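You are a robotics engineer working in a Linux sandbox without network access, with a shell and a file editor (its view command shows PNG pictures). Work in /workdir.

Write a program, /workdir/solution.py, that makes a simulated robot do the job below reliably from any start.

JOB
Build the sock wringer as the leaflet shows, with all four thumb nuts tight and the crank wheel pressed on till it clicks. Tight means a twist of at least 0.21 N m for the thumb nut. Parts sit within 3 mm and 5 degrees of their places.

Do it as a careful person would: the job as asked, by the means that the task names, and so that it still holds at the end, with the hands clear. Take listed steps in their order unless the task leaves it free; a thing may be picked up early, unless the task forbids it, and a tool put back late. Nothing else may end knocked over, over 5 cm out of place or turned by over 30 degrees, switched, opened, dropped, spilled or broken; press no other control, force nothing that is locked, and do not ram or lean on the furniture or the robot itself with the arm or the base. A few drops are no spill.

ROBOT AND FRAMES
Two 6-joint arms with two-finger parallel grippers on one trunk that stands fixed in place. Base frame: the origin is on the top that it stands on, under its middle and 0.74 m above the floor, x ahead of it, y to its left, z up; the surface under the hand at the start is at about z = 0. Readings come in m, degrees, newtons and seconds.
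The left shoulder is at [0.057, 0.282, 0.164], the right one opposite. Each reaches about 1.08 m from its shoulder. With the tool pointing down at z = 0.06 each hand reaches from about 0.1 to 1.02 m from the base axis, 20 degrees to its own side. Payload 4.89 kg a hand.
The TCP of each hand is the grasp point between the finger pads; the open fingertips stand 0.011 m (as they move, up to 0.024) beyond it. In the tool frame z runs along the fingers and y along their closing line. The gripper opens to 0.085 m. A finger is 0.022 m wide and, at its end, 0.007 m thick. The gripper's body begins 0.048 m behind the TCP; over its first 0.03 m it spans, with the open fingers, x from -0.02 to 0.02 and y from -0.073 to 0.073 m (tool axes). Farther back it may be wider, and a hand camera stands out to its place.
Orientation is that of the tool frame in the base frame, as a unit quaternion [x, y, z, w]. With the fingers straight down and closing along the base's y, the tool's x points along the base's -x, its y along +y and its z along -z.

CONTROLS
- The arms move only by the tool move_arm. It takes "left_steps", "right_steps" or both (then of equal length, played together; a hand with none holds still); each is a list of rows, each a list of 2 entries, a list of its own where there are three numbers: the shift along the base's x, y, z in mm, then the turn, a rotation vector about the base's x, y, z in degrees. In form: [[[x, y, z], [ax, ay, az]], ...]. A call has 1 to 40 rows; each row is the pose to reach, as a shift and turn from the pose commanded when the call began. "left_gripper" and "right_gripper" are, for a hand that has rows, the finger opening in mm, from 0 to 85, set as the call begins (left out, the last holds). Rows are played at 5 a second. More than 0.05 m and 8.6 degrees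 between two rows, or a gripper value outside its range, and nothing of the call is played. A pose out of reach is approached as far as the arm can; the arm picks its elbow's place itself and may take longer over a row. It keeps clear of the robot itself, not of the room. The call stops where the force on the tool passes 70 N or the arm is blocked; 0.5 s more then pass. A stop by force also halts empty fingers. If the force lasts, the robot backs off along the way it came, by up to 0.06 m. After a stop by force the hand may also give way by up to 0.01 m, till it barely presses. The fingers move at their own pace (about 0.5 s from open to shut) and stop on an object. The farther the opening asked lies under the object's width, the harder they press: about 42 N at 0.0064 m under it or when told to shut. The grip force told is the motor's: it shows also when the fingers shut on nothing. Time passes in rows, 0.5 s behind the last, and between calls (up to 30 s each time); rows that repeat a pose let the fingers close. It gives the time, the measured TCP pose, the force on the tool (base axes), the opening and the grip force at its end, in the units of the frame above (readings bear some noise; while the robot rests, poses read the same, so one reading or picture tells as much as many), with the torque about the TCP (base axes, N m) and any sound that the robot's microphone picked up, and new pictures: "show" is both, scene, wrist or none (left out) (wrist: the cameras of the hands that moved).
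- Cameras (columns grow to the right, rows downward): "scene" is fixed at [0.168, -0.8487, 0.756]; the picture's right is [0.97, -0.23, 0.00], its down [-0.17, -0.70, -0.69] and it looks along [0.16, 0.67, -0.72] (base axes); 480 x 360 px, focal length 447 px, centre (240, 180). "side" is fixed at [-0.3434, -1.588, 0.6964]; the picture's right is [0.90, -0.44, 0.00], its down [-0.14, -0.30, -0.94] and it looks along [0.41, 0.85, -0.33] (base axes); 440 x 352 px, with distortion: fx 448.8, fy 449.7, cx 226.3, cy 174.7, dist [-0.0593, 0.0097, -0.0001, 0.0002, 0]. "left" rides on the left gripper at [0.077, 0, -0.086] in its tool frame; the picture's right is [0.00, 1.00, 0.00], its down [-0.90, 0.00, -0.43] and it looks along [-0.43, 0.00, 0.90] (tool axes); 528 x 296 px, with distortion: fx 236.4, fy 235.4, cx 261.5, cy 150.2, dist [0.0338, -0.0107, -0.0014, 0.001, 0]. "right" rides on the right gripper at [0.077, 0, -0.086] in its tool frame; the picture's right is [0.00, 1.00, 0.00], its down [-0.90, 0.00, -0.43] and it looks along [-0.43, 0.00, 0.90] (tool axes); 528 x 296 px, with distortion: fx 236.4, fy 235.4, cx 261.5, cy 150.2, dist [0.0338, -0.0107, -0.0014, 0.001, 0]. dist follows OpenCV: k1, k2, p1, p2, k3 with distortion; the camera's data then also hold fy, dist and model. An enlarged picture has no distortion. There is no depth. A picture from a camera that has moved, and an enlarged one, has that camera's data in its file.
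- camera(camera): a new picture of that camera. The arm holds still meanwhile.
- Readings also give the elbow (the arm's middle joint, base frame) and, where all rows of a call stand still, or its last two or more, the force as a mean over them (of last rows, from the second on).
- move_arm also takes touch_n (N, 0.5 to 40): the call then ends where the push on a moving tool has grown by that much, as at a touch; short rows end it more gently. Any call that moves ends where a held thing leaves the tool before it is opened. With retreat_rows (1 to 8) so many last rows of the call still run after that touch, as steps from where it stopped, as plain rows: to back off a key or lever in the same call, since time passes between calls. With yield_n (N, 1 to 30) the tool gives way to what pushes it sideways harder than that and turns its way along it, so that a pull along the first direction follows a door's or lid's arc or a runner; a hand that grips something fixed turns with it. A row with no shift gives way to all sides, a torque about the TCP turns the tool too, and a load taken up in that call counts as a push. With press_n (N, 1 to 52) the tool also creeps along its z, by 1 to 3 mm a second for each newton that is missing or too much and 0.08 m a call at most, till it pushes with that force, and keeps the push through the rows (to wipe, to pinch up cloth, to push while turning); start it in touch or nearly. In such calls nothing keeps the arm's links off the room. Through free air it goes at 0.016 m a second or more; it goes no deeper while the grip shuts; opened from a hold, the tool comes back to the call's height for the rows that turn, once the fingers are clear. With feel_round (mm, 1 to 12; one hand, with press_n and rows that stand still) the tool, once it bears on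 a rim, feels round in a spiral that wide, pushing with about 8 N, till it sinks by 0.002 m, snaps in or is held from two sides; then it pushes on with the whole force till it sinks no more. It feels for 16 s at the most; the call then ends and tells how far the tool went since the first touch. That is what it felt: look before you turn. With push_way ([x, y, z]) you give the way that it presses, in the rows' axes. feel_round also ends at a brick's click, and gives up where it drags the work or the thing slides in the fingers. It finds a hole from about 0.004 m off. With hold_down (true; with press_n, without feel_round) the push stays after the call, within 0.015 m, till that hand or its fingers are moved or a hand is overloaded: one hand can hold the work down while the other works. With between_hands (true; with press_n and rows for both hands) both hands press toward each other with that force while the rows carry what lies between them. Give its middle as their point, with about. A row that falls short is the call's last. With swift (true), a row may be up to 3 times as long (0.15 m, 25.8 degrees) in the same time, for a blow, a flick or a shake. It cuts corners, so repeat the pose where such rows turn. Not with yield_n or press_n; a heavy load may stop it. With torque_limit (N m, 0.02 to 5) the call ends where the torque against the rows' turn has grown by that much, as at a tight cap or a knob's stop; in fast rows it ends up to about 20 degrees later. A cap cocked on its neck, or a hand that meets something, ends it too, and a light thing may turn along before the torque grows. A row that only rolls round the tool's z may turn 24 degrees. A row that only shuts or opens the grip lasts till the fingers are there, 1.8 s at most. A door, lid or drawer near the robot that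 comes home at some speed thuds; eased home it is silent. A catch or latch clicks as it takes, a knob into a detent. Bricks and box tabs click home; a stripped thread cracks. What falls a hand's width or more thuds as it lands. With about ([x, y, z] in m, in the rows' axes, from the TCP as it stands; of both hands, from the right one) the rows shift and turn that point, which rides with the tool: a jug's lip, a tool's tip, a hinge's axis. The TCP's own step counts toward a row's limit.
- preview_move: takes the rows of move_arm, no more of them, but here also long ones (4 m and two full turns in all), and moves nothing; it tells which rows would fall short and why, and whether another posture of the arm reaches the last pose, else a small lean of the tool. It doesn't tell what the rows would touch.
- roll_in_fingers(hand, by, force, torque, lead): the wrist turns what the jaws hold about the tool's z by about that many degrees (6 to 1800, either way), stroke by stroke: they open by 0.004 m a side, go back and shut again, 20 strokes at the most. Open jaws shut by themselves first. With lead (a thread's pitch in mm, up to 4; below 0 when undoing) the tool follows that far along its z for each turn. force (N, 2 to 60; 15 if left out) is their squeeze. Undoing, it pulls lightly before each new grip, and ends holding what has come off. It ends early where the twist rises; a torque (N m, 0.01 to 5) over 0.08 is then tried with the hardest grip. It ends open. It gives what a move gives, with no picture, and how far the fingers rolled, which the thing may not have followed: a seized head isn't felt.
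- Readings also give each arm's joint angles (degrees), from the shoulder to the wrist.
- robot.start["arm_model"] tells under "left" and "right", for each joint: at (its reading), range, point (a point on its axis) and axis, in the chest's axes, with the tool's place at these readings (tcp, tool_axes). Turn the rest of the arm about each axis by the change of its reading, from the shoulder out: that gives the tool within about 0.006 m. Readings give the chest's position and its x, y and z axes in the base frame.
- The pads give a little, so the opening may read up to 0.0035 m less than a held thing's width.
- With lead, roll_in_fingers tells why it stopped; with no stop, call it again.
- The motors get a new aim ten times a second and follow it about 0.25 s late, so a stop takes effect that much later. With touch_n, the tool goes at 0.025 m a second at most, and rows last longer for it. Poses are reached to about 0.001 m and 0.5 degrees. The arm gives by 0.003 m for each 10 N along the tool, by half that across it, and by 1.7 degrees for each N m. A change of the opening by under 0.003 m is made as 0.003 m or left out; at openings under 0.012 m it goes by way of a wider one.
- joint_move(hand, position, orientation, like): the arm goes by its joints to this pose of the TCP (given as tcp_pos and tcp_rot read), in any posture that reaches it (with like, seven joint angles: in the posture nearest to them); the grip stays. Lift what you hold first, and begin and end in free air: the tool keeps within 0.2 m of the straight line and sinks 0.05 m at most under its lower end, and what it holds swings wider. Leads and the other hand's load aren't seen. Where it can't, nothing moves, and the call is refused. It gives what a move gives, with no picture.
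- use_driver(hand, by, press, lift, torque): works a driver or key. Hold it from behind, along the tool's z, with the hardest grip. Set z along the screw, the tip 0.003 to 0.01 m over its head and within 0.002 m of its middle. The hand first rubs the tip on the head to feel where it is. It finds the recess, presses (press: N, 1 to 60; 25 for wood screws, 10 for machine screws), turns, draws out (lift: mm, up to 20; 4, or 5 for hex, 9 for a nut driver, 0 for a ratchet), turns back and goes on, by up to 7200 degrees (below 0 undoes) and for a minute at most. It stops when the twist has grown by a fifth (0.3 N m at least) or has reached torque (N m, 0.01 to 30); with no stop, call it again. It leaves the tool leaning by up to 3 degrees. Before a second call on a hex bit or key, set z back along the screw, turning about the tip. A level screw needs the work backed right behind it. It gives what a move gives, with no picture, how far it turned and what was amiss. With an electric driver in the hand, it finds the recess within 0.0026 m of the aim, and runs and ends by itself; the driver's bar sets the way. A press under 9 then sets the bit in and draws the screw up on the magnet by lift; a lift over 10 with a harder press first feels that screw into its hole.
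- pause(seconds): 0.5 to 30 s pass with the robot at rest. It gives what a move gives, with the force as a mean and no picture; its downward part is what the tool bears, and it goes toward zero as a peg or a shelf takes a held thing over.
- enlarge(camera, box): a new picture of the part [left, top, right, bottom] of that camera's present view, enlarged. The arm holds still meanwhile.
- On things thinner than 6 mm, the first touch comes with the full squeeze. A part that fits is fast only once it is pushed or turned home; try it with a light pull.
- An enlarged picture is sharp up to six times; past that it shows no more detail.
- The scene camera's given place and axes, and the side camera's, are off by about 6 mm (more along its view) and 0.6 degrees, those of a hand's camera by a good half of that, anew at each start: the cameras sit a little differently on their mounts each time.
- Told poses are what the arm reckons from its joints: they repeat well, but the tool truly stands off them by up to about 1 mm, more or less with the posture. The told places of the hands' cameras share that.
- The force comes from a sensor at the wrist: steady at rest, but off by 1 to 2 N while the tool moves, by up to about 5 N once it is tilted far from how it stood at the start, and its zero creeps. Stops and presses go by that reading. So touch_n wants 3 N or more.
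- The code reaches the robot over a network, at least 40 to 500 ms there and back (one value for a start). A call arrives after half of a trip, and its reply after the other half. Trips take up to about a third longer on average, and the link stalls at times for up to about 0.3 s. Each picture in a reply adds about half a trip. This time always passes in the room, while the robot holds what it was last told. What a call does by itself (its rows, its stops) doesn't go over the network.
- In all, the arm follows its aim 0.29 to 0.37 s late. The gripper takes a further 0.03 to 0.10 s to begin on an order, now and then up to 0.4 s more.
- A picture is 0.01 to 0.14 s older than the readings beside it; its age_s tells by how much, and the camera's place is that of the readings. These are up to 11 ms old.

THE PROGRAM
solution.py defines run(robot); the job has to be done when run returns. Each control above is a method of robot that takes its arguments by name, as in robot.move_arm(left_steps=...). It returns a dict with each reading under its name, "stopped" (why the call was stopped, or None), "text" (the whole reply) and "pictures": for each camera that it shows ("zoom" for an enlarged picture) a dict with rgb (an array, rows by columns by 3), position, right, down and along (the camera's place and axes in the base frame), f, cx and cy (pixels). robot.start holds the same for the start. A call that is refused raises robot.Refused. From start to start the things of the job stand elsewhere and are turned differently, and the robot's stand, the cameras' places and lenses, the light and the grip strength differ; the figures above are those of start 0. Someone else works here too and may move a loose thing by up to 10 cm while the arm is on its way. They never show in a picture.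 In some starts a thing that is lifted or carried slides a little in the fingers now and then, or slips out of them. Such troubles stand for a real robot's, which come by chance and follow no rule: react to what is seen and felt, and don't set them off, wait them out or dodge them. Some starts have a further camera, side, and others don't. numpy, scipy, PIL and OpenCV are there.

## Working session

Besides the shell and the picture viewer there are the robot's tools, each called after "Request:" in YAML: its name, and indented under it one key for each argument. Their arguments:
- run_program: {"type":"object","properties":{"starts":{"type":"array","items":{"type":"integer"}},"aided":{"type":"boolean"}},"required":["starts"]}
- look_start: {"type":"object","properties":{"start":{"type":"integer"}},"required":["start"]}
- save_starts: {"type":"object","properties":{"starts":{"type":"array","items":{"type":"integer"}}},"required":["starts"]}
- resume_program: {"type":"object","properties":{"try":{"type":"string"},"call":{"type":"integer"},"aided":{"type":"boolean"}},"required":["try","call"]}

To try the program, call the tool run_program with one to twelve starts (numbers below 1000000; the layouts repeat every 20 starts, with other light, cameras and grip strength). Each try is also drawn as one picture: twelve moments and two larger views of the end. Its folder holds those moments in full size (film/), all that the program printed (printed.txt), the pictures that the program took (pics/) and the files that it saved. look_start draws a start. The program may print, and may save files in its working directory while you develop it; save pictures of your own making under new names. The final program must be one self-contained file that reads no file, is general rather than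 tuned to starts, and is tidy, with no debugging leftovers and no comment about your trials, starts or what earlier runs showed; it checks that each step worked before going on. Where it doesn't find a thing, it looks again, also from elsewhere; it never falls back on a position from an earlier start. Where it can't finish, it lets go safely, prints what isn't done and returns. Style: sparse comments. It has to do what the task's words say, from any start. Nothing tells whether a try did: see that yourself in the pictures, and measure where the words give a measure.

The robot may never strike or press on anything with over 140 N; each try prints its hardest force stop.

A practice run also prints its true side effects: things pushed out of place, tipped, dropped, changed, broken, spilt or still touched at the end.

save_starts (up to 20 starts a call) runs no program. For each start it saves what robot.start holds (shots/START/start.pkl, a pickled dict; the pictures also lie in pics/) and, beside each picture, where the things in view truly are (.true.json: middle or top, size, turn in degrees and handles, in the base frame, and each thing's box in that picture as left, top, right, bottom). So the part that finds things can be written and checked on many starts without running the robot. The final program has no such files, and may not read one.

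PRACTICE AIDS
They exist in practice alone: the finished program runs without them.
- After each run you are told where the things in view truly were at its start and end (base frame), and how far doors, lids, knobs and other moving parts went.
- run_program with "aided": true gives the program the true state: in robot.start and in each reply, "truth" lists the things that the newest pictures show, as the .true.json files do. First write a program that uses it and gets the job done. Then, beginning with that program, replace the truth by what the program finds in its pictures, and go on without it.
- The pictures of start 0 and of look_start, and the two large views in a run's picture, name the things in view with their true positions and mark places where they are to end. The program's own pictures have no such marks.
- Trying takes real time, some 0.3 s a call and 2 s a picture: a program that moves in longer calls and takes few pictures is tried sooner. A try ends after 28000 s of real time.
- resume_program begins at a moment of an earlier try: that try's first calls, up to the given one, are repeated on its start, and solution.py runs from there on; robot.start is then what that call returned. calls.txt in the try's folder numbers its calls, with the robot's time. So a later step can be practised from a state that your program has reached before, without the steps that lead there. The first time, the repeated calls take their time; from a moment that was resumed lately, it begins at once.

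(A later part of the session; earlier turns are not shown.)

Request:
run_program:
  starts: [160,163,164,165,169,171,172,173,175,176,177,179]

```text
start 160: the program ran to its end; ended at 2246 s after 827 calls; force stops 0; side effects: none; picture: runs/045_start160/film.png
truly, at the start (base frame, m): wringer base middle [0.34, -0.141, 0.069], turned -83.0 degrees; bearing block middle [0.411, 0.268, 0.027], turned 64.0 degrees; rubber spring middle [0.31, 0.208, 0.016], turned 0.0 degrees; bearing block middle [0.445, 0.182, 0.027], turned -90.0 degrees; rubber spring middle [0.305, 0.116, 0.016], turned 79.0 degrees; bearing block middle [0.425, 0.131, 0.027], turned 120.0 degrees; rubber spring middle [0.382, 0.192, 0.016], turned 9.0 degrees; bearing block middle [0.445, 0.074, 0.027], turned -90.0 degrees; rubber spring middle [0.48, 0.279, 0.016], turned -106.0 degrees; keeper plate middle [0.332, 0.282, 0.013], turned -2.0 degrees; keeper plate middle [0.345, 0.095, 0.013], turned 0.0 degrees; lower roller middle [0.222, -0.425, 0.026], turned -180.0 degrees; drive roller middle [0.29, -0.433, 0.026], turned -180.0 degrees; top bridge middle [0.378, -0.425, 0.019], turned -90.0 degrees; drip tray middle [0.477, -0.385, 0.013], turned -90.0 degrees; thumb nut middle [0.223, 0.245, 0.016], turned -90.0 degrees
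truly, at the end (base frame, m): wringer base middle [0.339, -0.14, 0.069], turned -83.0 degrees; bearing block middle [0.349, -0.219, 0.071], turned -83.0 degrees; rubber spring middle [0.32, -0.223, 0.108], turned 15.0 degrees; bearing block middle [0.329, -0.061, 0.071], turned -83.0 degrees; rubber spring middle [0.377, -0.217, 0.108], turned 56.0 degrees; bearing block middle [0.348, -0.22, 0.034], turned 97.0 degrees; rubber spring middle [0.359, -0.058, 0.108], turned -58.0 degrees; bearing block middle [0.33, -0.061, 0.034], turned -83.0 degrees; rubber spring middle [0.301, -0.064, 0.108], turned 169.0 degrees; keeper plate middle [0.348, -0.22, 0.095], turned -83.0 degrees; keeper plate middle [0.33, -0.061, 0.095], turned -84.0 degrees; lower roller middle [0.339, -0.141, 0.046], turned 7.0 degrees; drive roller middle [0.34, -0.149, 0.083], turned 7.0 degrees; top bridge middle [0.339, -0.14, 0.127], turned -83.0 degrees; drip tray middle [0.338, -0.14, 0.021], turned -83.0 degrees; thumb nut middle [0.358, -0.058, 0.133], turned 171.0 degrees
Setback with the springs: the spring was not gripped.
The wringer is built: four nuts are tight and the crank has clicked.

start 163: the program ran to its end; ended at 2153 s after 885 calls; force stops 0; side effects: none; picture: runs/045_start163/film.png
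truly, at the start (base frame, m): wringer base middle [0.38, -0.153, 0.069], turned 118.0 degrees; bearing block middle [0.486, 0.26, 0.027], turned -170.0 degrees; rubber spring middle [0.45, 0.016, 0.008], turned 176.0 degrees; bearing block middle [0.445, 0.182, 0.027], turned -90.0 degrees; rubber spring middle [0.282, 0.235, 0.016], turned -112.0 degrees; bearing block middle [0.445, 0.128, 0.027], turned -90.0 degrees; rubber spring middle [0.417, 0.031, 0.016], turned 101.0 degrees; bearing block middle [0.445, 0.074, 0.027], turned -90.0 degrees; rubber spring middle [0.383, 0.294, 0.008], turned 176.0 degrees; keeper plate middle [0.357, 0.19, 0.013], turned 18.0 degrees; keeper plate middle [0.345, 0.095, 0.013], turned 0.0 degrees; lower roller middle [0.222, -0.425, 0.026], turned 180.0 degrees; drive roller middle [0.29, -0.433, 0.026], turned 180.0 degrees; top bridge middle [0.378, -0.425, 0.019], turned -90.0 degrees; drip tray middle [0.477, -0.385, 0.013], turned -90.0 degrees; thumb nut middle [0.223, 0.245, 0.016], turned -90.0 degrees
truly, at the end (base frame, m): wringer base middle [0.379, -0.153, 0.069], turned 118.0 degrees; bearing block middle [0.417, -0.224, 0.071], turned -62.0 degrees; rubber spring middle [0.391, -0.238, 0.108], turned -87.0 degrees; bearing block middle [0.341, -0.083, 0.034], turned -62.0 degrees; rubber spring middle [0.366, -0.069, 0.108], turned -144.0 degrees; bearing block middle [0.341, -0.083, 0.071], turned -62.0 degrees; rubber spring middle [0.315, -0.097, 0.108], turned 40.0 degrees; bearing block middle [0.417, -0.224, 0.034], turned -62.0 degrees; rubber spring middle [0.442, -0.211, 0.108], turned 155.0 degrees; keeper plate middle [0.417, -0.225, 0.095], turned -62.0 degrees; keeper plate middle [0.341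, -0.084, 0.095], turned -62.0 degrees; lower roller middle [0.379, -0.154, 0.046], turned 28.0 degrees; drive roller middle [0.383, -0.161, 0.083], turned 29.0 degrees; top bridge middle [0.379, -0.153, 0.127], turned -62.0 degrees; drip tray middle [0.379, -0.153, 0.021], turned -62.0 degrees; thumb nut middle [0.315, -0.097, 0.133], turned -166.0 degrees
The wringer is built: four nuts are tight and the crank has clicked.

start 164: the program ran to its end; ended at 2232 s after 1096 calls; force stops 0; side effects: none; picture: runs/045_start164/film.png
truly, at the start (base frame, m): wringer base middle [0.35, -0.035, 0.069], turned -80.0 degrees; bearing block middle [0.501, 0.378, 0.026], turned -62.0 degrees; rubber spring middle [0.246, 0.351, 0.016], turned -38.0 degrees; bearing block middle [0.391, 0.377, 0.027], turned 141.0 degrees; rubber spring middle [0.377, 0.281, 0.016], turned -84.0 degrees; bearing block middle [0.499, 0.283, 0.026], turned 59.0 degrees; rubber spring middle [0.374, 0.11, 0.008], turned 10.0 degrees; bearing block middle [0.443, 0.141, 0.027], turned -130.0 degrees; rubber spring middle [0.306, 0.281, 0.016], turned 14.0 degrees; keeper plate middle [0.314, 0.374, 0.013], turned -167.0 degrees; keeper plate middle [0.345, 0.195, 0.013], turned 0.0 degrees; lower roller middle [0.222, -0.325, 0.026], turned -180.0 degrees; drive roller middle [0.29, -0.333, 0.026], turned -180.0 degrees; top bridge middle [0.378, -0.325, 0.019], turned -90.0 degrees; drip tray middle [0.477, -0.285, 0.013], turned -90.0 degrees; thumb nut middle [0.186, 0.355, 0.011], turned 138.0 degrees
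truly, at the end (base frame, m): wringer base middle [0.349, -0.032, 0.069], turned -80.0 degrees; bearing block middle [0.364, -0.11, 0.034], turned -79.0 degrees; rubber spring middle [0.392, -0.105, 0.108], turned -56.0 degrees; bearing block middle [0.335, 0.047, 0.071], turned 100.0 degrees; rubber spring middle [0.307, 0.042, 0.108], turned -147.0 degrees; bearing block middle [0.364, -0.11, 0.071], turned 101.0 degrees; rubber spring middle [0.335, -0.115, 0.108], turned -87.0 degrees; bearing block middle [0.335, 0.047, 0.034], turned -80.0 degrees; rubber spring middle [0.364, 0.052, 0.108], turned -19.0 degrees; keeper plate middle [0.363, -0.11, 0.095], turned 100.0 degrees; keeper plate middle [0.335, 0.047, 0.095], turned -79.0 degrees; lower roller middle [0.349, -0.031, 0.046], turned 10.0 degrees; drive roller middle [0.351, -0.04, 0.083], turned 10.0 degrees; top bridge middle [0.349, -0.032, 0.127], turned -80.0 degrees; drip tray middle [0.349, -0.032, 0.021], turned -80.0 degrees; thumb nut middle [0.334, -0.116, 0.133], turned 0.0 degrees
Setback with the drip tray: the tray slipped out of the fingers.
Setback with the top bridge: the part slipped out of the fingers.
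Setback with the top bridge: the part slipped out of the fingers.
Setback with the thumb nuts: the part slipped out of the fingers.
The wringer is built: four nuts are tight and the crank has clicked.

start 165: the program ran to its end; ended at 3152 s after 1912 calls; force stops 0; side effects: none; picture: runs/045_start165/film.png
truly, at the start (base frame, m): wringer base middle [0.345, -0.13, 0.069], turned -90.0 degrees; bearing block middle [0.445, 0.236, 0.027], turned -90.0 degrees; rubber spring middle [0.325, 0.161, 0.016], turned -154.0 degrees; bearing block middle [0.396, 0.18, 0.027], turned -96.0 degrees; rubber spring middle [0.362, 0.221, 0.016], turned -149.0 degrees; bearing block middle [0.443, 0.117, 0.027], turned 77.0 degrees; rubber spring middle [0.325, 0.213, 0.016], turned -85.0 degrees; bearing block middle [0.469, 0.031, 0.027], turned -132.0 degrees; rubber spring middle [0.273, 0.236, 0.016], turned -104.0 degrees; keeper plate middle [0.395, 0.286, 0.012], turned 115.0 degrees; keeper plate middle [0.345, 0.095, 0.013], turned 0.0 degrees; lower roller middle [0.222, -0.425, 0.026], turned 180.0 degrees; drive roller middle [0.29, -0.433, 0.026], turned 180.0 degrees; top bridge middle [0.378, -0.425, 0.019], turned -90.0 degrees; drip tray middle [0.477, -0.385, 0.013], turned -90.0 degrees; thumb nut middle [0.049, 0.215, 0.008], turned 7.0 degrees
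truly, at the end (base frame, m): wringer base middle [0.344, -0.135, 0.069], turned -90.0 degrees; bearing block middle [0.344, -0.055, 0.034], turned -90.0 degrees; rubber spring middle [0.315, -0.055, 0.108], turned 144.0 degrees; bearing block middle [0.343, -0.055, 0.071], turned -90.0 degrees; rubber spring middle [0.373, -0.054, 0.108], turned 148.0 degrees; bearing block middle [0.345, -0.215, 0.071], turned 90.0 degrees; rubber spring middle [0.373, -0.215, 0.108], turned -173.0 degrees; bearing block middle [0.345, -0.215, 0.034], turned -90.0 degrees; rubber spring middle [0.316, -0.215, 0.108], turned -118.0 degrees; keeper plate middle [0.344, -0.215, 0.095], turned 91.0 degrees; keeper plate middle [0.345, -0.055, 0.095], turned -88.0 degrees; lower roller middle [0.344, -0.135, 0.046], turned 0.0 degrees; drive roller middle [0.344, -0.129, 0.083], turned 0.0 degrees; top bridge middle [0.344, -0.135, 0.127], turned -90.0 degrees; drip tray middle [0.344, -0.135, 0.021], turned -90.0 degrees; thumb nut middle [0.316, -0.215, 0.133], turned 9.0 degrees
Setback with the thumb nuts: the part slipped out of the fingers.
Setback with the crank wheel: a pose was out of reach.
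Setback with the crank wheel: the crank is stuck.
Setback with the crank wheel: the crank is stuck.
Setback with the crank wheel: the crank is stuck.
Setback with the crank wheel: the crank is stuck.
Setback with the crank wheel: the crank is stuck.
Setback with the crank wheel: the crank is stuck.
Setback with the crank wheel: the crank is stuck.
Setback with the crank wheel: the crank is stuck.
Setback with the crank wheel: the crank is stuck.
Setback with the crank wheel: the crank is stuck.
Setback with the crank wheel: the crank is stuck.
Setback with the crank wheel: the crank is stuck.
Setback with the crank wheel: the crank is stuck.
Setback with the crank wheel: the crank is stuck.
Setback with the crank wheel: the crank is stuck.
Setback with the crank wheel: the crank is stuck.
Setback with the crank wheel: the crank is stuck.
Stopped: the crank wheel could not be fitted. Not done: crank wheel, crank's click.

start 169: the program ran to its end; ended at 4523 s after 2570 calls; force stops 0; side effects: none; picture: runs/045_start169/film.png
truly, at the start (base frame, m): wringer base middle [0.345, -0.03, 0.069], turned -90.0 degrees; bearing block middle [0.445, 0.336, 0.027], turned -90.0 degrees; rubber spring middle [0.296, 0.259, 0.016], turned -11.0 degrees; bearing block middle [0.445, 0.282, 0.027], turned -90.0 degrees; rubber spring middle [0.403, 0.375, 0.016], turned 102.0 degrees; bearing block middle [0.445, 0.228, 0.027], turned -90.0 degrees; rubber spring middle [0.461, 0.114, 0.008], turned -4.0 degrees; bearing block middle [0.429, 0.147, 0.027], turned 8.0 degrees; rubber spring middle [0.279, 0.168, 0.016], turned -90.0 degrees; keeper plate middle [0.362, 0.306, 0.013], turned -27.0 degrees; keeper plate middle [0.345, 0.195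, 0.013], turned 0.0 degrees; lower roller middle [0.222, -0.325, 0.026], turned -180.0 degrees; drive roller middle [0.29, -0.333, 0.026], turned -180.0 degrees; top bridge middle [0.378, -0.325, 0.019], turned -90.0 degrees; drip tray middle [0.512, -0.32, 0.013], turned -167.0 degrees; thumb nut middle [0.189, 0.379, 0.012], turned -94.0 degrees
truly, at the end (base frame, m): wringer base middle [0.344, -0.029, 0.069], turned -90.0 degrees; bearing block middle [0.345, -0.11, 0.034], turned -90.0 degrees; rubber spring middle [0.373, 0.051, 0.108], turned -25.0 degrees; bearing block middle [0.344, 0.051, 0.034], turned -90.0 degrees; rubber spring middle [0.315, 0.051, 0.108], turned 27.0 degrees; bearing block middle [0.344, 0.051, 0.071], turned -90.0 degrees; rubber spring middle [0.316, -0.109, 0.108], turned -136.0 degrees; bearing block middle [0.346, -0.11, 0.071], turned 91.0 degrees; rubber spring middle [0.374, -0.109, 0.108], turned -118.0 degrees; keeper plate middle [0.346, -0.11, 0.095], turned -89.0 degrees; keeper plate middle [0.344, 0.051, 0.095], turned -90.0 degrees; lower roller middle [0.344, -0.029, 0.046], turned 0.0 degrees; drive roller middle [0.345, -0.021, 0.083], turned -179.0 degrees; top bridge middle [0.344, -0.03, 0.127], turned -90.0 degrees; drip tray middle [0.345, -0.029, 0.021], turned -90.0 degrees; thumb nut middle [0.374, -0.109, 0.133], turned 51.0 degrees
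Setback with the thumb nuts: the part slipped out of the fingers.
Setback with the thumb nuts: the nut was not gripped.
Setback with the thumb nuts: the nut was not gripped.
Setback with the thumb nuts: no way to take the nut was found.
Setback with the thumb nuts: no way to take the nut was found.
Setback with the thumb nuts: no way to take the nut was found.
Setback with the thumb nuts: no way to take the nut was found.
Setback with the thumb nuts: no way to take the nut was found.
Setback with the thumb nuts: no way to take the nut was found.
Setback with the thumb nuts: no way to take the nut was found.
Setback with the thumb nuts: no way to take the nut was found.
Setback with the thumb nuts: no way to take the nut was found.
Setback with the thumb nuts: no way to take the nut was found.
Setback with the thumb nuts: no way to take the nut was found.
Setback with the thumb nuts: no way to take the nut was found.
Setback with the thumb nuts: no way to take the nut was found.
Setback with the thumb nuts: no way to take the nut was found.
Setback with the thumb nuts: no way to take the nut was found.
Setback with the thumb nuts: no way to take the nut was found.
Setback with the thumb nuts: no way to take the nut was found.
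Setback with the thumb nuts: no way to take the nut was found.
Setback with the thumb nuts: no way to take the nut was found.
Setback with the thumb nuts: no way to take the nut was found.
Stopped: the thumb nuts could not be fitted. Not done: thumb nuts, crank wheel, crank's click.

start 171: the program ran to its end; ended at 698 s after 429 calls; force stops 0; side effects: none; picture: runs/045_start171/film.png
truly, at the start (base frame, m): wringer base middle [0.39, -0.14, 0.069], turned 55.0 degrees; bearing block middle [0.463, 0.001, 0.009], turned 101.0 degrees; rubber spring middle [0.431, 0.238, 0.016], turned -91.0 degrees; bearing block middle [0.445, 0.182, 0.027], turned -90.0 degrees; rubber spring middle [0.379, 0.156, 0.016], turned -1.0 degrees; bearing block middle [0.455, 0.147, 0.027], turned 90.0 degrees; rubber spring middle [0.488, 0.077, 0.016], turned -143.0 degrees; bearing block middle [0.378, 0.315, 0.009], turned -18.0 degrees; rubber spring middle [0.378, 0.01, 0.008], turned 4.0 degrees; keeper plate middle [0.471, 0.279, 0.013], turned 165.0 degrees; keeper plate middle [0.345, 0.095, 0.013], turned 0.0 degrees; lower roller middle [0.222, -0.425, 0.026], turned -180.0 degrees; drive roller middle [0.29, -0.433, 0.026], turned -180.0 degrees; top bridge middle [0.378, -0.425, 0.019], turned -90.0 degrees; drip tray middle [0.477, -0.385, 0.013], turned -90.0 degrees; thumb nut middle [0.161, 0.275, 0.008], turned -18.0 degrees
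truly, at the end (base frame, m): wringer base middle [0.39, -0.14, 0.069], turned 55.0 degrees; bearing block middle [0.463, 0.001, 0.009], turned 101.0 degrees; rubber spring middle [0.431, 0.238, 0.016], turned -91.0 degrees; bearing block middle [0.436, -0.074, 0.035], turned -125.0 degrees; rubber spring middle [0.379, 0.156, 0.016], turned -2.0 degrees; bearing block middle [0.344, -0.206, 0.035], turned 55.0 degrees; rubber spring middle [0.488, 0.077, 0.016], turned -143.0 degrees; bearing block middle [0.345, -0.205, 0.072], turned 55.0 degrees; rubber spring middle [0.378, 0.01, 0.008], turned 4.0 degrees; keeper plate middle [0.471, 0.279, 0.013], turned 165.0 degrees; keeper plate middle [0.345, 0.095, 0.013], turned 0.0 degrees; lower roller middle [0.39, -0.14, 0.046], turned 145.0 degrees; drive roller middle [0.29, -0.433, 0.026], turned -180.0 degrees; top bridge middle [0.378, -0.425, 0.019], turned -90.0 degrees; drip tray middle [0.39, -0.14, 0.021], turned -125.0 degrees; thumb nut middle [0.161, 0.275, 0.008], turned -18.0 degrees
Stopped: the upper blocks could not be fitted. Not done: upper blocks, drive roller, keeper plates, springs, top bridge, thumb nuts, crank wheel, crank's click.

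start 172: the program ran to its end; ended at 2985 s after 1811 calls; force stops 0; side effects: none; picture: runs/045_start172/film.png
truly, at the start (base frame, m): wringer base middle [0.342, 0.017, 0.069], turned -92.0 degrees; bearing block middle [0.485, 0.437, 0.026], turned 160.0 degrees; rubber spring middle [0.366, 0.169, 0.011], turned -173.0 degrees; bearing block middle [0.471, 0.338, 0.027], turned 95.0 degrees; rubber spring middle [0.236, 0.439, 0.008], turned 80.0 degrees; bearing block middle [0.445, 0.278, 0.027], turned -90.0 degrees; rubber spring middle [0.344, 0.372, 0.016], turned 151.0 degrees; bearing block middle [0.444, 0.175, 0.026], turned 149.0 degrees; rubber spring middle [0.406, 0.247, 0.016], turned 174.0 degrees; keeper plate middle [0.31, 0.315, 0.013], turned -180.0 degrees; keeper plate middle [0.345, 0.245, 0.013], turned 0.0 degrees; lower roller middle [0.222, -0.275, 0.026], turned 180.0 degrees; drive roller middle [0.29, -0.283, 0.026], turned 180.0 degrees; top bridge middle [0.378, -0.275, 0.019], turned -90.0 degrees; drip tray middle [0.477, -0.235, 0.013], turned -90.0 degrees; thumb nut middle [0.223, 0.395, 0.016], turned -90.0 degrees
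truly, at the end (base frame, m): wringer base middle [0.342, 0.017, 0.069], turned -92.0 degrees; bearing block middle [0.345, 0.097, 0.071], turned 88.0 degrees; rubber spring middle [0.373, 0.096, 0.108], turned 48.0 degrees; bearing block middle [0.345, 0.097, 0.034], turned 88.0 degrees; rubber spring middle [0.31, -0.063, 0.108], turned 21.0 degrees; bearing block middle [0.339, -0.063, 0.034], turned -92.0 degrees; rubber spring middle [0.315, 0.097, 0.108], turned 105.0 degrees; bearing block middle [0.34, -0.063, 0.071], turned 88.0 degrees; rubber spring middle [0.368, -0.065, 0.108], turned 111.0 degrees; keeper plate middle [0.345, 0.097, 0.095], turned 88.0 degrees; keeper plate middle [0.34, -0.063, 0.095], turned -92.0 degrees; lower roller middle [0.343, 0.017, 0.046], turned 178.0 degrees; drive roller middle [0.343, 0.025, 0.083], turned -2.0 degrees; top bridge middle [0.342, 0.016, 0.127], turned -92.0 degrees; drip tray middle [0.342, 0.016, 0.021], turned -92.0 degrees; thumb nut middle [0.373, 0.096, 0.133], turned 41.0 degrees
Setback with the drip tray: the tray slipped out of the fingers.
Setback with the drive roller: the drive roller did not go into its place.
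Setback with the drive roller: the drive roller did not go into its place.
Setback with the crank's click: the crank is off its shaft.
Setback with the crank wheel: no way to take the crank was found.
Setback with the crank wheel: no way to take the crank was found.
Setback with the crank wheel: no way to take the crank was found.
Setback with the crank wheel: no way to take the crank was found.
Setback with the crank wheel: no way to take the crank was found.
Setback with the crank wheel: no way to take the crank was found.
Setback with the crank wheel: no way to take the crank was found.
Setback with the crank wheel: no way to take the crank was found.
Setback with the crank wheel: no way to take the crank was found.
Setback with the crank wheel: no way to take the crank was found.
Setback with the crank wheel: no way to take the crank was found.
Setback with the crank wheel: no way to take the crank was found.
Setback with the crank wheel: no way to take the crank was found.
Setback with the crank wheel: no way to take the crank was found.
Setback with the crank wheel: no way to take the crank was found.
Setback with the crank wheel: no way to take the crank was found.
Setback with the crank wheel: no way to take the crank was found.
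Stopped: the crank wheel could not be fitted. Not done: crank wheel, crank's click.

start 173: the program ran to its end; ended at 2001 s after 763 calls; force stops 0; side effects: none; picture: runs/045_start173/film.png
truly, at the start (base frame, m): wringer base middle [0.377, -0.132, 0.069], turned -97.0 degrees; bearing block middle [0.41, 0.243, 0.027], turned -143.0 degrees; rubber spring middle [0.341, 0.177, 0.016], turned -56.0 degrees; bearing block middle [0.445, 0.182, 0.027], turned -90.0 degrees; rubber spring middle [0.343, 0.297, 0.008], turned -180.0 degrees; bearing block middle [0.445, 0.128, 0.027], turned -90.0 degrees; rubber spring middle [0.333, 0.234, 0.016], turned -29.0 degrees; bearing block middle [0.448, 0.064, 0.027], turned -2.0 degrees; rubber spring middle [0.279, 0.068, 0.016], turned -90.0 degrees; keeper plate middle [0.473, 0.277, 0.013], turned 7.0 degrees; keeper plate middle [0.345, 0.095, 0.013], turned 0.0 degrees; lower roller middle [0.222, -0.425, 0.026], turned -180.0 degrees; drive roller middle [0.29, -0.433, 0.026], turned -180.0 degrees; top bridge middle [0.378, -0.425, 0.019], turned -90.0 degrees; drip tray middle [0.477, -0.385, 0.013], turned -90.0 degrees; thumb nut middle [0.155, 0.265, 0.008], turned 167.0 degrees
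truly, at the end (base frame, m): wringer base middle [0.376, -0.132, 0.069], turned -97.0 degrees; bearing block middle [0.386, -0.053, 0.034], turned -97.0 degrees; rubber spring middle [0.338, -0.209, 0.108], turned -92.0 degrees; bearing block middle [0.385, -0.053, 0.071], turned -97.0 degrees; rubber spring middle [0.395, -0.214, 0.108], turned 152.0 degrees; bearing block middle [0.366, -0.211, 0.071], turned -97.0 degrees; rubber spring middle [0.415, -0.057, 0.108], turned -62.0 degrees; bearing block middle [0.367, -0.212, 0.034], turned -97.0 degrees; rubber spring middle [0.357, -0.05, 0.108], turned -142.0 degrees; keeper plate middle [0.386, -0.053, 0.095], turned -97.0 degrees; keeper plate middle [0.366, -0.212, 0.095], turned -97.0 degrees; lower roller middle [0.376, -0.132, 0.046], turned 173.0 degrees; drive roller middle [0.377, -0.123, 0.083], turned -7.0 degrees; top bridge middle [0.376, -0.132, 0.127], turned -97.0 degrees; drip tray middle [0.376, -0.132, 0.021], turned -97.0 degrees; thumb nut middle [0.395, -0.215, 0.133], turned 159.0 degrees
The wringer is built: four nuts are tight and the crank has clicked.

start 175: the program ran to its end; ended at 2116 s after 932 calls; force stops 0; side effects: none; picture: runs/045_start175/film.png
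truly, at the start (base frame, m): wringer base middle [0.365, -0.114, 0.069], turned -4.0 degrees; bearing block middle [0.45, 0.268, 0.027], turned -178.0 degrees; rubber spring middle [0.388, 0.296, 0.008], turned 175.0 degrees; bearing block middle [0.268, 0.291, 0.025], turned -177.0 degrees; rubber spring middle [0.202, 0.289, 0.008], turned -76.0 degrees; bearing block middle [0.49, 0.164, 0.027], turned 135.0 degrees; rubber spring middle [0.306, 0.126, 0.016], turned -61.0 degrees; bearing block middle [0.474, 0.042, 0.027], turned 150.0 degrees; rubber spring middle [0.313, 0.229, 0.016], turned 96.0 degrees; keeper plate middle [0.405, 0.135, 0.013], turned -156.0 degrees; keeper plate middle [0.345, 0.095, 0.013], turned 0.0 degrees; lower roller middle [0.222, -0.425, 0.026], turned 180.0 degrees; drive roller middle [0.29, -0.433, 0.026], turned 180.0 degrees; top bridge middle [0.378, -0.425, 0.019], turned -90.0 degrees; drip tray middle [0.477, -0.385, 0.013], turned -90.0 degrees; thumb nut middle [0.064, 0.25, 0.008], turned 124.0 degrees
truly, at the end (base frame, m): wringer base middle [0.364, -0.113, 0.069], turned -3.0 degrees; bearing block middle [0.284, -0.109, 0.034], turned 177.0 degrees; rubber spring middle [0.282, -0.137, 0.108], turned 57.0 degrees; bearing block middle [0.444, -0.117, 0.071], turned 177.0 degrees; rubber spring middle [0.442, -0.146, 0.108], turned -137.0 degrees; bearing block middle [0.285, -0.109, 0.071], turned -3.0 degrees; rubber spring middle [0.287, -0.08, 0.108], turned -61.0 degrees; bearing block middle [0.445, -0.117, 0.034], turned 177.0 degrees; rubber spring middle [0.446, -0.089, 0.108], turned 64.0 degrees; keeper plate middle [0.445, -0.118, 0.095], turned 177.0 degrees; keeper plate middle [0.285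, -0.109, 0.095], turned -3.0 degrees; drive roller middle [0.356, -0.112, 0.083], turned -94.0 degrees; top bridge middle [0.364, -0.112, 0.127], turned -3.0 degrees; drip tray middle [0.365, -0.113, 0.021], turned -3.0 degrees; thumb nut middle [0.443, -0.147, 0.133], turned -40.0 degrees; thumb nut middle [0.283, -0.137, 0.133], turned -148.0 degrees
Setback with the drip tray: the part slipped out of the fingers.
Setback with the drip tray: the part slipped out of the fingers.
The wringer is built: four nuts are tight and the crank has clicked.

start 176: the program ran to its end; ended at 2151 s after 951 calls; force stops 0; side effects: none; picture: runs/045_start176/film.png
truly, at the start (base frame, m): wringer base middle [0.345, -0.13, 0.069], turned -90.0 degrees; bearing block middle [0.336, 0.203, 0.027], turned 104.0 degrees; rubber spring middle [0.437, 0.041, 0.016], turned 59.0 degrees; bearing block middle [0.342, 0.0, 0.009], turned 100.0 degrees; rubber spring middle [0.418, 0.142, 0.016], turned -115.0 degrees; bearing block middle [0.508, 0.192, 0.025], turned 110.0 degrees; rubber spring middle [0.446, 0.298, 0.008], turned -172.0 degrees; bearing block middle [0.445, 0.074, 0.027], turned -90.0 degrees; rubber spring middle [0.478, 0.037, 0.016], turned 62.0 degrees; keeper plate middle [0.358, 0.289, 0.012], turned 153.0 degrees; keeper plate middle [0.345, 0.095, 0.013], turned 0.0 degrees; lower roller middle [0.222, -0.425, 0.026], turned 180.0 degrees; drive roller middle [0.29, -0.433, 0.026], turned 180.0 degrees; top bridge middle [0.378, -0.425, 0.019], turned -90.0 degrees; drip tray middle [0.507, -0.44, 0.013], turned 102.0 degrees; thumb nut middle [0.223, 0.245, 0.016], turned -90.0 degrees
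truly, at the end (base frame, m): wringer base middle [0.344, -0.13, 0.069], turned -90.0 degrees; bearing block middle [0.343, -0.211, 0.034], turned 90.0 degrees; rubber spring middle [0.374, -0.05, 0.108], turned 3.0 degrees; bearing block middle [0.344, -0.211, 0.071], turned -90.0 degrees; rubber spring middle [0.373, -0.21, 0.108], turned -130.0 degrees; bearing block middle [0.344, -0.05, 0.071], turned 90.0 degrees; rubber spring middle [0.315, -0.211, 0.108], turned -155.0 degrees; bearing block middle [0.344, -0.05, 0.034], turned -90.0 degrees; rubber spring middle [0.315, -0.049, 0.108], turned 5.0 degrees; keeper plate middle [0.344, -0.21, 0.095], turned 90.0 degrees; keeper plate middle [0.344, -0.05, 0.095], turned -90.0 degrees; lower roller middle [0.343, -0.13, 0.046], turned 0.0 degrees; drive roller middle [0.344, -0.121, 0.083], turned 0.0 degrees; top bridge middle [0.344, -0.131, 0.127], turned -90.0 degrees; drip tray middle [0.344, -0.13, 0.021], turned 91.0 degrees; thumb nut middle [0.373, -0.21, 0.133], turned -110.0 degrees
Setback with the upper blocks: a pose was out of reach.
The wringer is built: four nuts are tight and the crank has clicked.

start 177: the program ran to its end; ended at 2017 s after 823 calls; force stops 0; side effects: none; picture: runs/045_start177/film.png
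truly, at the start (base frame, m): wringer base middle [0.345, -0.13, 0.069], turned -90.0 degrees; bearing block middle [0.445, 0.236, 0.027], turned -90.0 degrees; rubber spring middle [0.262, 0.245, 0.016], turned -49.0 degrees; bearing block middle [0.466, 0.294, 0.024], turned 114.0 degrees; rubber spring middle [0.318, 0.243, 0.016], turned 51.0 degrees; bearing block middle [0.445, 0.128, 0.027], turned -90.0 degrees; rubber spring middle [0.493, 0.035, 0.016], turned -27.0 degrees; bearing block middle [0.445, 0.074, 0.027], turned -90.0 degrees; rubber spring middle [0.372, 0.245, 0.016], turned 0.0 degrees; keeper plate middle [0.348, 0.19, 0.013], turned -95.0 degrees; keeper plate middle [0.345, 0.095, 0.013], turned 0.0 degrees; lower roller middle [0.222, -0.425, 0.026], turned 180.0 degrees; drive roller middle [0.29, -0.433, 0.026], turned 180.0 degrees; top bridge middle [0.378, -0.425, 0.019], turned -90.0 degrees; drip tray middle [0.477, -0.385, 0.013], turned -90.0 degrees; thumb nut middle [0.223, 0.245, 0.016], turned -90.0 degrees
truly, at the end (base frame, m): wringer base middle [0.346, -0.132, 0.069], turned -91.0 degrees; bearing block middle [0.347, -0.052, 0.034], turned -90.0 degrees; rubber spring middle [0.316, -0.212, 0.108], turned -64.0 degrees; bearing block middle [0.346, -0.212, 0.071], turned 89.0 degrees; rubber spring middle [0.374, -0.212, 0.108], turned 22.0 degrees; bearing block middle [0.347, -0.052, 0.071], turned -91.0 degrees; rubber spring middle [0.318, -0.051, 0.108], turned -86.0 degrees; bearing block middle [0.346, -0.212, 0.034], turned -91.0 degrees; rubber spring middle [0.375, -0.052, 0.108], turned -60.0 degrees; keeper plate middle [0.346, -0.211, 0.095], turned -91.0 degrees; keeper plate middle [0.347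, -0.052, 0.095], turned -90.0 degrees; lower roller middle [0.346, -0.132, 0.046], turned -1.0 degrees; drive roller middle [0.347, -0.122, 0.083], turned 0.0 degrees; top bridge middle [0.345, -0.132, 0.127], turned -91.0 degrees; drip tray middle [0.346, -0.131, 0.021], turned -91.0 degrees; thumb nut middle [0.374, -0.212, 0.133], turned -144.0 degrees
The wringer is built: four nuts are tight and the crank has clicked.

start 179: the program ran to its end; ended at 2642 s after 1040 calls; force stops 0; side effects: none; picture: runs/045_start179/film.png
truly, at the start (base frame, m): wringer base middle [0.345, -0.038, 0.069], turned -93.0 degrees; bearing block middle [0.489, 0.362, 0.027], turned -140.0 degrees; rubber spring middle [0.274, 0.376, 0.016], turned -28.0 degrees; bearing block middle [0.38, 0.272, 0.027], turned 178.0 degrees; rubber spring middle [0.432, 0.134, 0.016], turned 136.0 degrees; bearing block middle [0.445, 0.228, 0.027], turned -90.0 degrees; rubber spring middle [0.329, 0.265, 0.016], turned -20.0 degrees; bearing block middle [0.445, 0.174, 0.027], turned -90.0 degrees; rubber spring middle [0.274, 0.339, 0.016], turned 116.0 degrees; keeper plate middle [0.391, 0.345, 0.013], turned -102.0 degrees; keeper plate middle [0.345, 0.195, 0.013], turned 0.0 degrees; lower roller middle [0.222, -0.325, 0.026], turned -180.0 degrees; drive roller middle [0.29, -0.333, 0.026], turned -180.0 degrees; top bridge middle [0.378, -0.303, 0.019], turned -90.0 degrees; drip tray middle [0.501, -0.333, 0.013], turned 110.0 degrees; thumb nut middle [0.171, 0.371, 0.008], turned -169.0 degrees
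truly, at the end (base frame, m): wringer base middle [0.343, -0.04, 0.069], turned -93.0 degrees; bearing block middle [0.346, 0.039, 0.071], turned -93.0 degrees; rubber spring middle [0.311, -0.119, 0.108], turned -48.0 degrees; bearing block middle [0.339, -0.12, 0.071], turned -92.0 degrees; rubber spring middle [0.369, -0.122, 0.108], turned 88.0 degrees; bearing block middle [0.339, -0.121, 0.034], turned -92.0 degrees; rubber spring middle [0.318, 0.041, 0.108], turned -54.0 degrees; bearing block middle [0.346, 0.04, 0.034], turned -92.0 degrees; rubber spring middle [0.375, 0.039, 0.108], turned 113.0 degrees; keeper plate middle [0.34, -0.121, 0.095], turned -92.0 degrees; keeper plate middle [0.347, 0.04, 0.095], turned -93.0 degrees; lower roller middle [0.343, -0.041, 0.046], turned 178.0 degrees; drive roller middle [0.343, -0.031, 0.083], turned 178.0 degrees; top bridge middle [0.343, -0.04, 0.127], turned -92.0 degrees; drip tray middle [0.344, -0.04, 0.021], turned -93.0 degrees; thumb nut middle [0.369, -0.122, 0.133], turned -21.0 degrees
Setback with the lower blocks: the part slipped out of the fingers.
Setback with the upper blocks: the part slipped out of the fingers.
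Setback with the springs: the part slipped out of the fingers.
Setback with the springs: the spring was not gripped.
Setback with the crank wheel: the part slipped out of the fingers.
The wringer is built: four nuts are tight and the crank has clicked.
```

```bash
cd /workdir; cp -r src src_bak_045; ls runs | grep 045
```

```text
045_start160
045_start163
045_start164
045_start165
045_start169
045_start171
045_start172
045_start173
045_start175
045_start176
045_start177
045_start179
```

View /workdir/runs/045_start165/film.png

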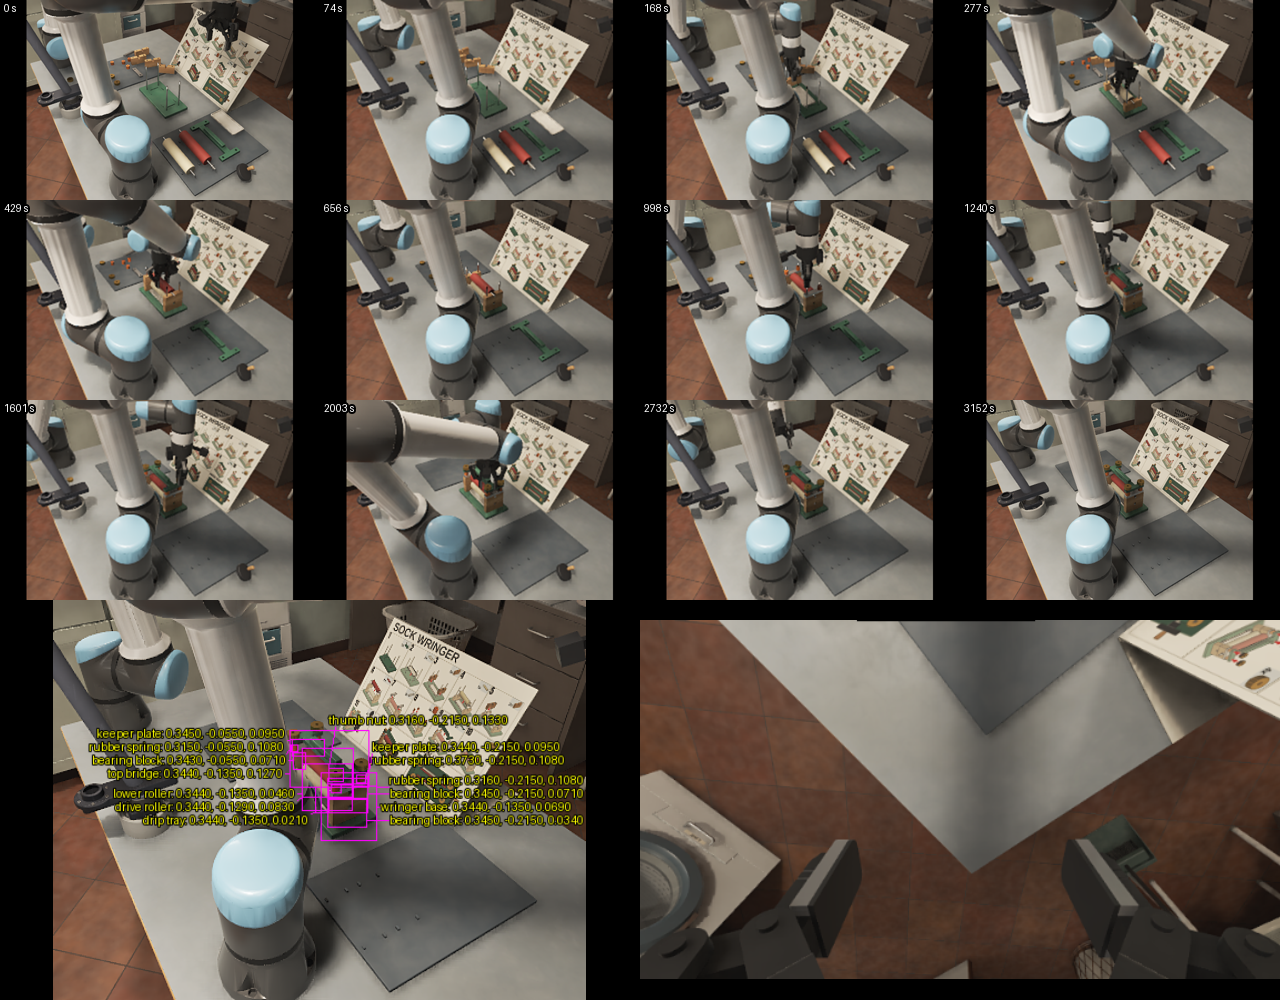

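```bash
cd /workdir; wc -l src/*.py; cat dev/fin.py; cat dev/lib.py
```

```text
   122 src/a_geometry.py
   329 src/b_shapes.py
   223 src/c_fit.py
   272 src/d_find.py
   295 src/e_arm.py
   370 src/f_plan.py
   332 src/g_bench.py
   495 src/h_job.py
  2438 total
"""views of a final-build try, stitched from its enlargements"""
exec(open('/workdir/dev/lib.py').read())
import json
def looks(run):
    d=glob.glob(f'/workdir/runs/{run}*')[0]; calls=[l.split() for l in open(d+'/calls.txt') if l[0].isdigit()]
    files=iter(sorted(glob.glob(d+'/pics/*_zoom.png'),key=lambda f:int(os.path.basename(f).split('_')[0])))
    groups=[];cur=[]
    for c in calls:
        if c[-1]=='enlarge': cur.append((int(c[0]),float(c[1]),next(files)))
        elif cur: groups.append(cur); cur=[]
    if cur: groups.append(cur)
    return groups
def tile(f):
    j=json.load(open(f[:-4]+'.json')); j['rgb']=np.array(Image.open(f).convert('RGB')); return j
def fview(x): return View([tile(f) for _,_,f in x],MOUNT)
MOUNT=np.eye(4)
def small(v,w=620,h=400,gamma=0.75):
    im=(255*(v.rgb/255.)**gamma).astype('u1'); s=min(w/im.shape[1],h/im.shape[0]); return cv2.resize(im,None,fx=s,fy=s,interpolation=cv2.INTER_AREA)
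import glob,pickle,os,sys,time
os.environ.setdefault('OMP_NUM_THREADS','1');os.environ.setdefault('OPENBLAS_NUM_THREADS','1')
for _f in sorted(glob.glob('/workdir/src/*.py')): exec(compile(open(_f).read(),_f,'exec'))
from PIL import Image
np.set_printoptions(precision=4,suppress=True,linewidth=160)
def load(f): return pickle.load(open(f,'rb'))
def draw(view,items,scale=2,others=(),crop=None,gamma=0.8):
    im=cv2.resize(view.rgb,None,fx=scale,fy=scale,interpolation=cv2.INTER_CUBIC)
    im=(255*(im/255.)**gamma).astype('u1')
    for it in items:
        shape,T=it[:2]; col=it[2] if len(it)>2 else (0,255,255)
        _,px,n,w=view.outline(shape,T,[o for o in others if o[1] is not T])
        for p,nn in zip(px,n):
            q=(p+0.5)*scale-0.5; t=np.array([nn[1],-nn[0]])*1.5
            cv2.line(im,tuple(((q-t)*16).astype(int)),tuple(((q+t)*16).astype(int)),col,1,cv2.LINE_AA,4)
    return im
def sheet(ims,out,cols=2,labels=None):
    w=max(i.shape[1] for i in ims);h=max(i.shape[0] for i in ims)
    W=np.zeros((h*((len(ims)+cols-1)//cols),w*cols,3),'u1')
    for k,im in enumerate(ims):
        im=np.ascontiguousarray(im)
        if labels: cv2.putText(im,str(labels[k]),(3,14),0,0.5,(255,255,0),1,cv2.LINE_AA)
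        W[(k//cols)*h:(k//cols)*h+im.shape[0],(k%cols)*w:(k%cols)*w+im.shape[1]]=im
    Image.fromarray(W).save(out)
def show(T): return '%s ypr%s'%(np.round(T[:3,3]*1000,2),np.round(Rotation.from_matrix(T[:3,:3]).as_euler('ZYX',degrees=True),2))

def survey_views(s):
    S=load(f'/workdir/data/survey{s}.pkl')['views']; out=[]
    for i in range(0,24,6):
        r=S[i]['reading']; h=S[i]['hand']; T=pose(Rotation.from_quat(r[h+'_tcp_rot']).as_matrix(),r[h+'_tcp_pos'])
        out.append(View(S[i:i+6],np.eye(4),[(hand_shape(85,True),T)]))
    return out,S[0]['truth']
NAMES={'wringer base':'base','bearing block':'block','rubber spring':'spring','keeper plate':'plate','lower roller':'lower roller','drive roller':'drive roller','top bridge':'bridge','drip tray':'tray','thumb nut':'nut','crank wheel':'crank','roller board':'roller board'}
def rview(run,i,mount=None):
    """(view, record) of a recorded look"""
    d=load(glob.glob(f'/workdir/runs/{run}*/v/{i:03d}.pkl')[0]); v=View.__new__(View)
    v.rgb=cv2.imdecode(d['png'],1); v.f=d['f']; v.centre=d['centre']; v.told=d['told']; v.blurs={}; v.index=i
    st=load(glob.glob(f'/workdir/runs/{run}*/start.pkl')[0]); a=d['arm']
    d['tool']=v.told@inv(inv(pose(Rotation.from_quat(st[a+'_tcp_rot']).as_matrix(),st[a+'_tcp_pos']))@camera_pose(st['pictures'][a]))
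    v.pose=v.told@(d['state']['arms'][d['arm']]['mount'] if mount is None else mount); v.mount=sys.intern(d['arm']); v.covers=[(hand_shape(round(d['opening']/MM),True),d['tool'])]
    return v,d
def rothers(d): return [(SHAPES[n],T) for n,T,_ in d['state']['things']]
class _R: pass
def job_of(run,st):
    d=glob.glob(f'/workdir/runs/{run}*')[0]; r=_R(); r.start=load(d+'/start.pkl'); job=Job(r)
    if isinstance(st,str): st=load(d+f'/v/{int(st):03d}.pkl')['state']
    elif not isinstance(st,dict): st=load(sorted(glob.glob(d+'/cp*.pkl'))[-1] if st is None else d+'/cp%04d.pkl'%st)
    job.arms['left'].readings.update(st['readings']); job.things=[Thing(*t) for t in st['things']]
    for n,a in st['arms'].items():
        A=job.arms[n]; A.mount=a['mount']; A.aim=A.pose; A.hold=a['hold']; A.held=None if a['held'] is None else job.things[a['held']]
    return job
def brief(x): return None if x is None else 'Move(%s w%.0f o%.0f rel%.0f drop%.0f cost%.2f %s lean%.0f)'%(x.arm.name,x.grasp.width*1000,x.opening*1000,x.release*1000,x.drop*1000,x.cost,'final' if x.target.final else 'stage',tilt(x.target.pose@x.grasp.pose))
def ypr(p,a): return pose(Rotation.from_euler('ZYX',a,degrees=True).as_matrix(),np.array(p)*MM)
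def first_job(run): return job_of(run,int(sorted(glob.glob(f'/workdir/runs/{run}*/cp*.pkl'))[0][-8:-4]))
```

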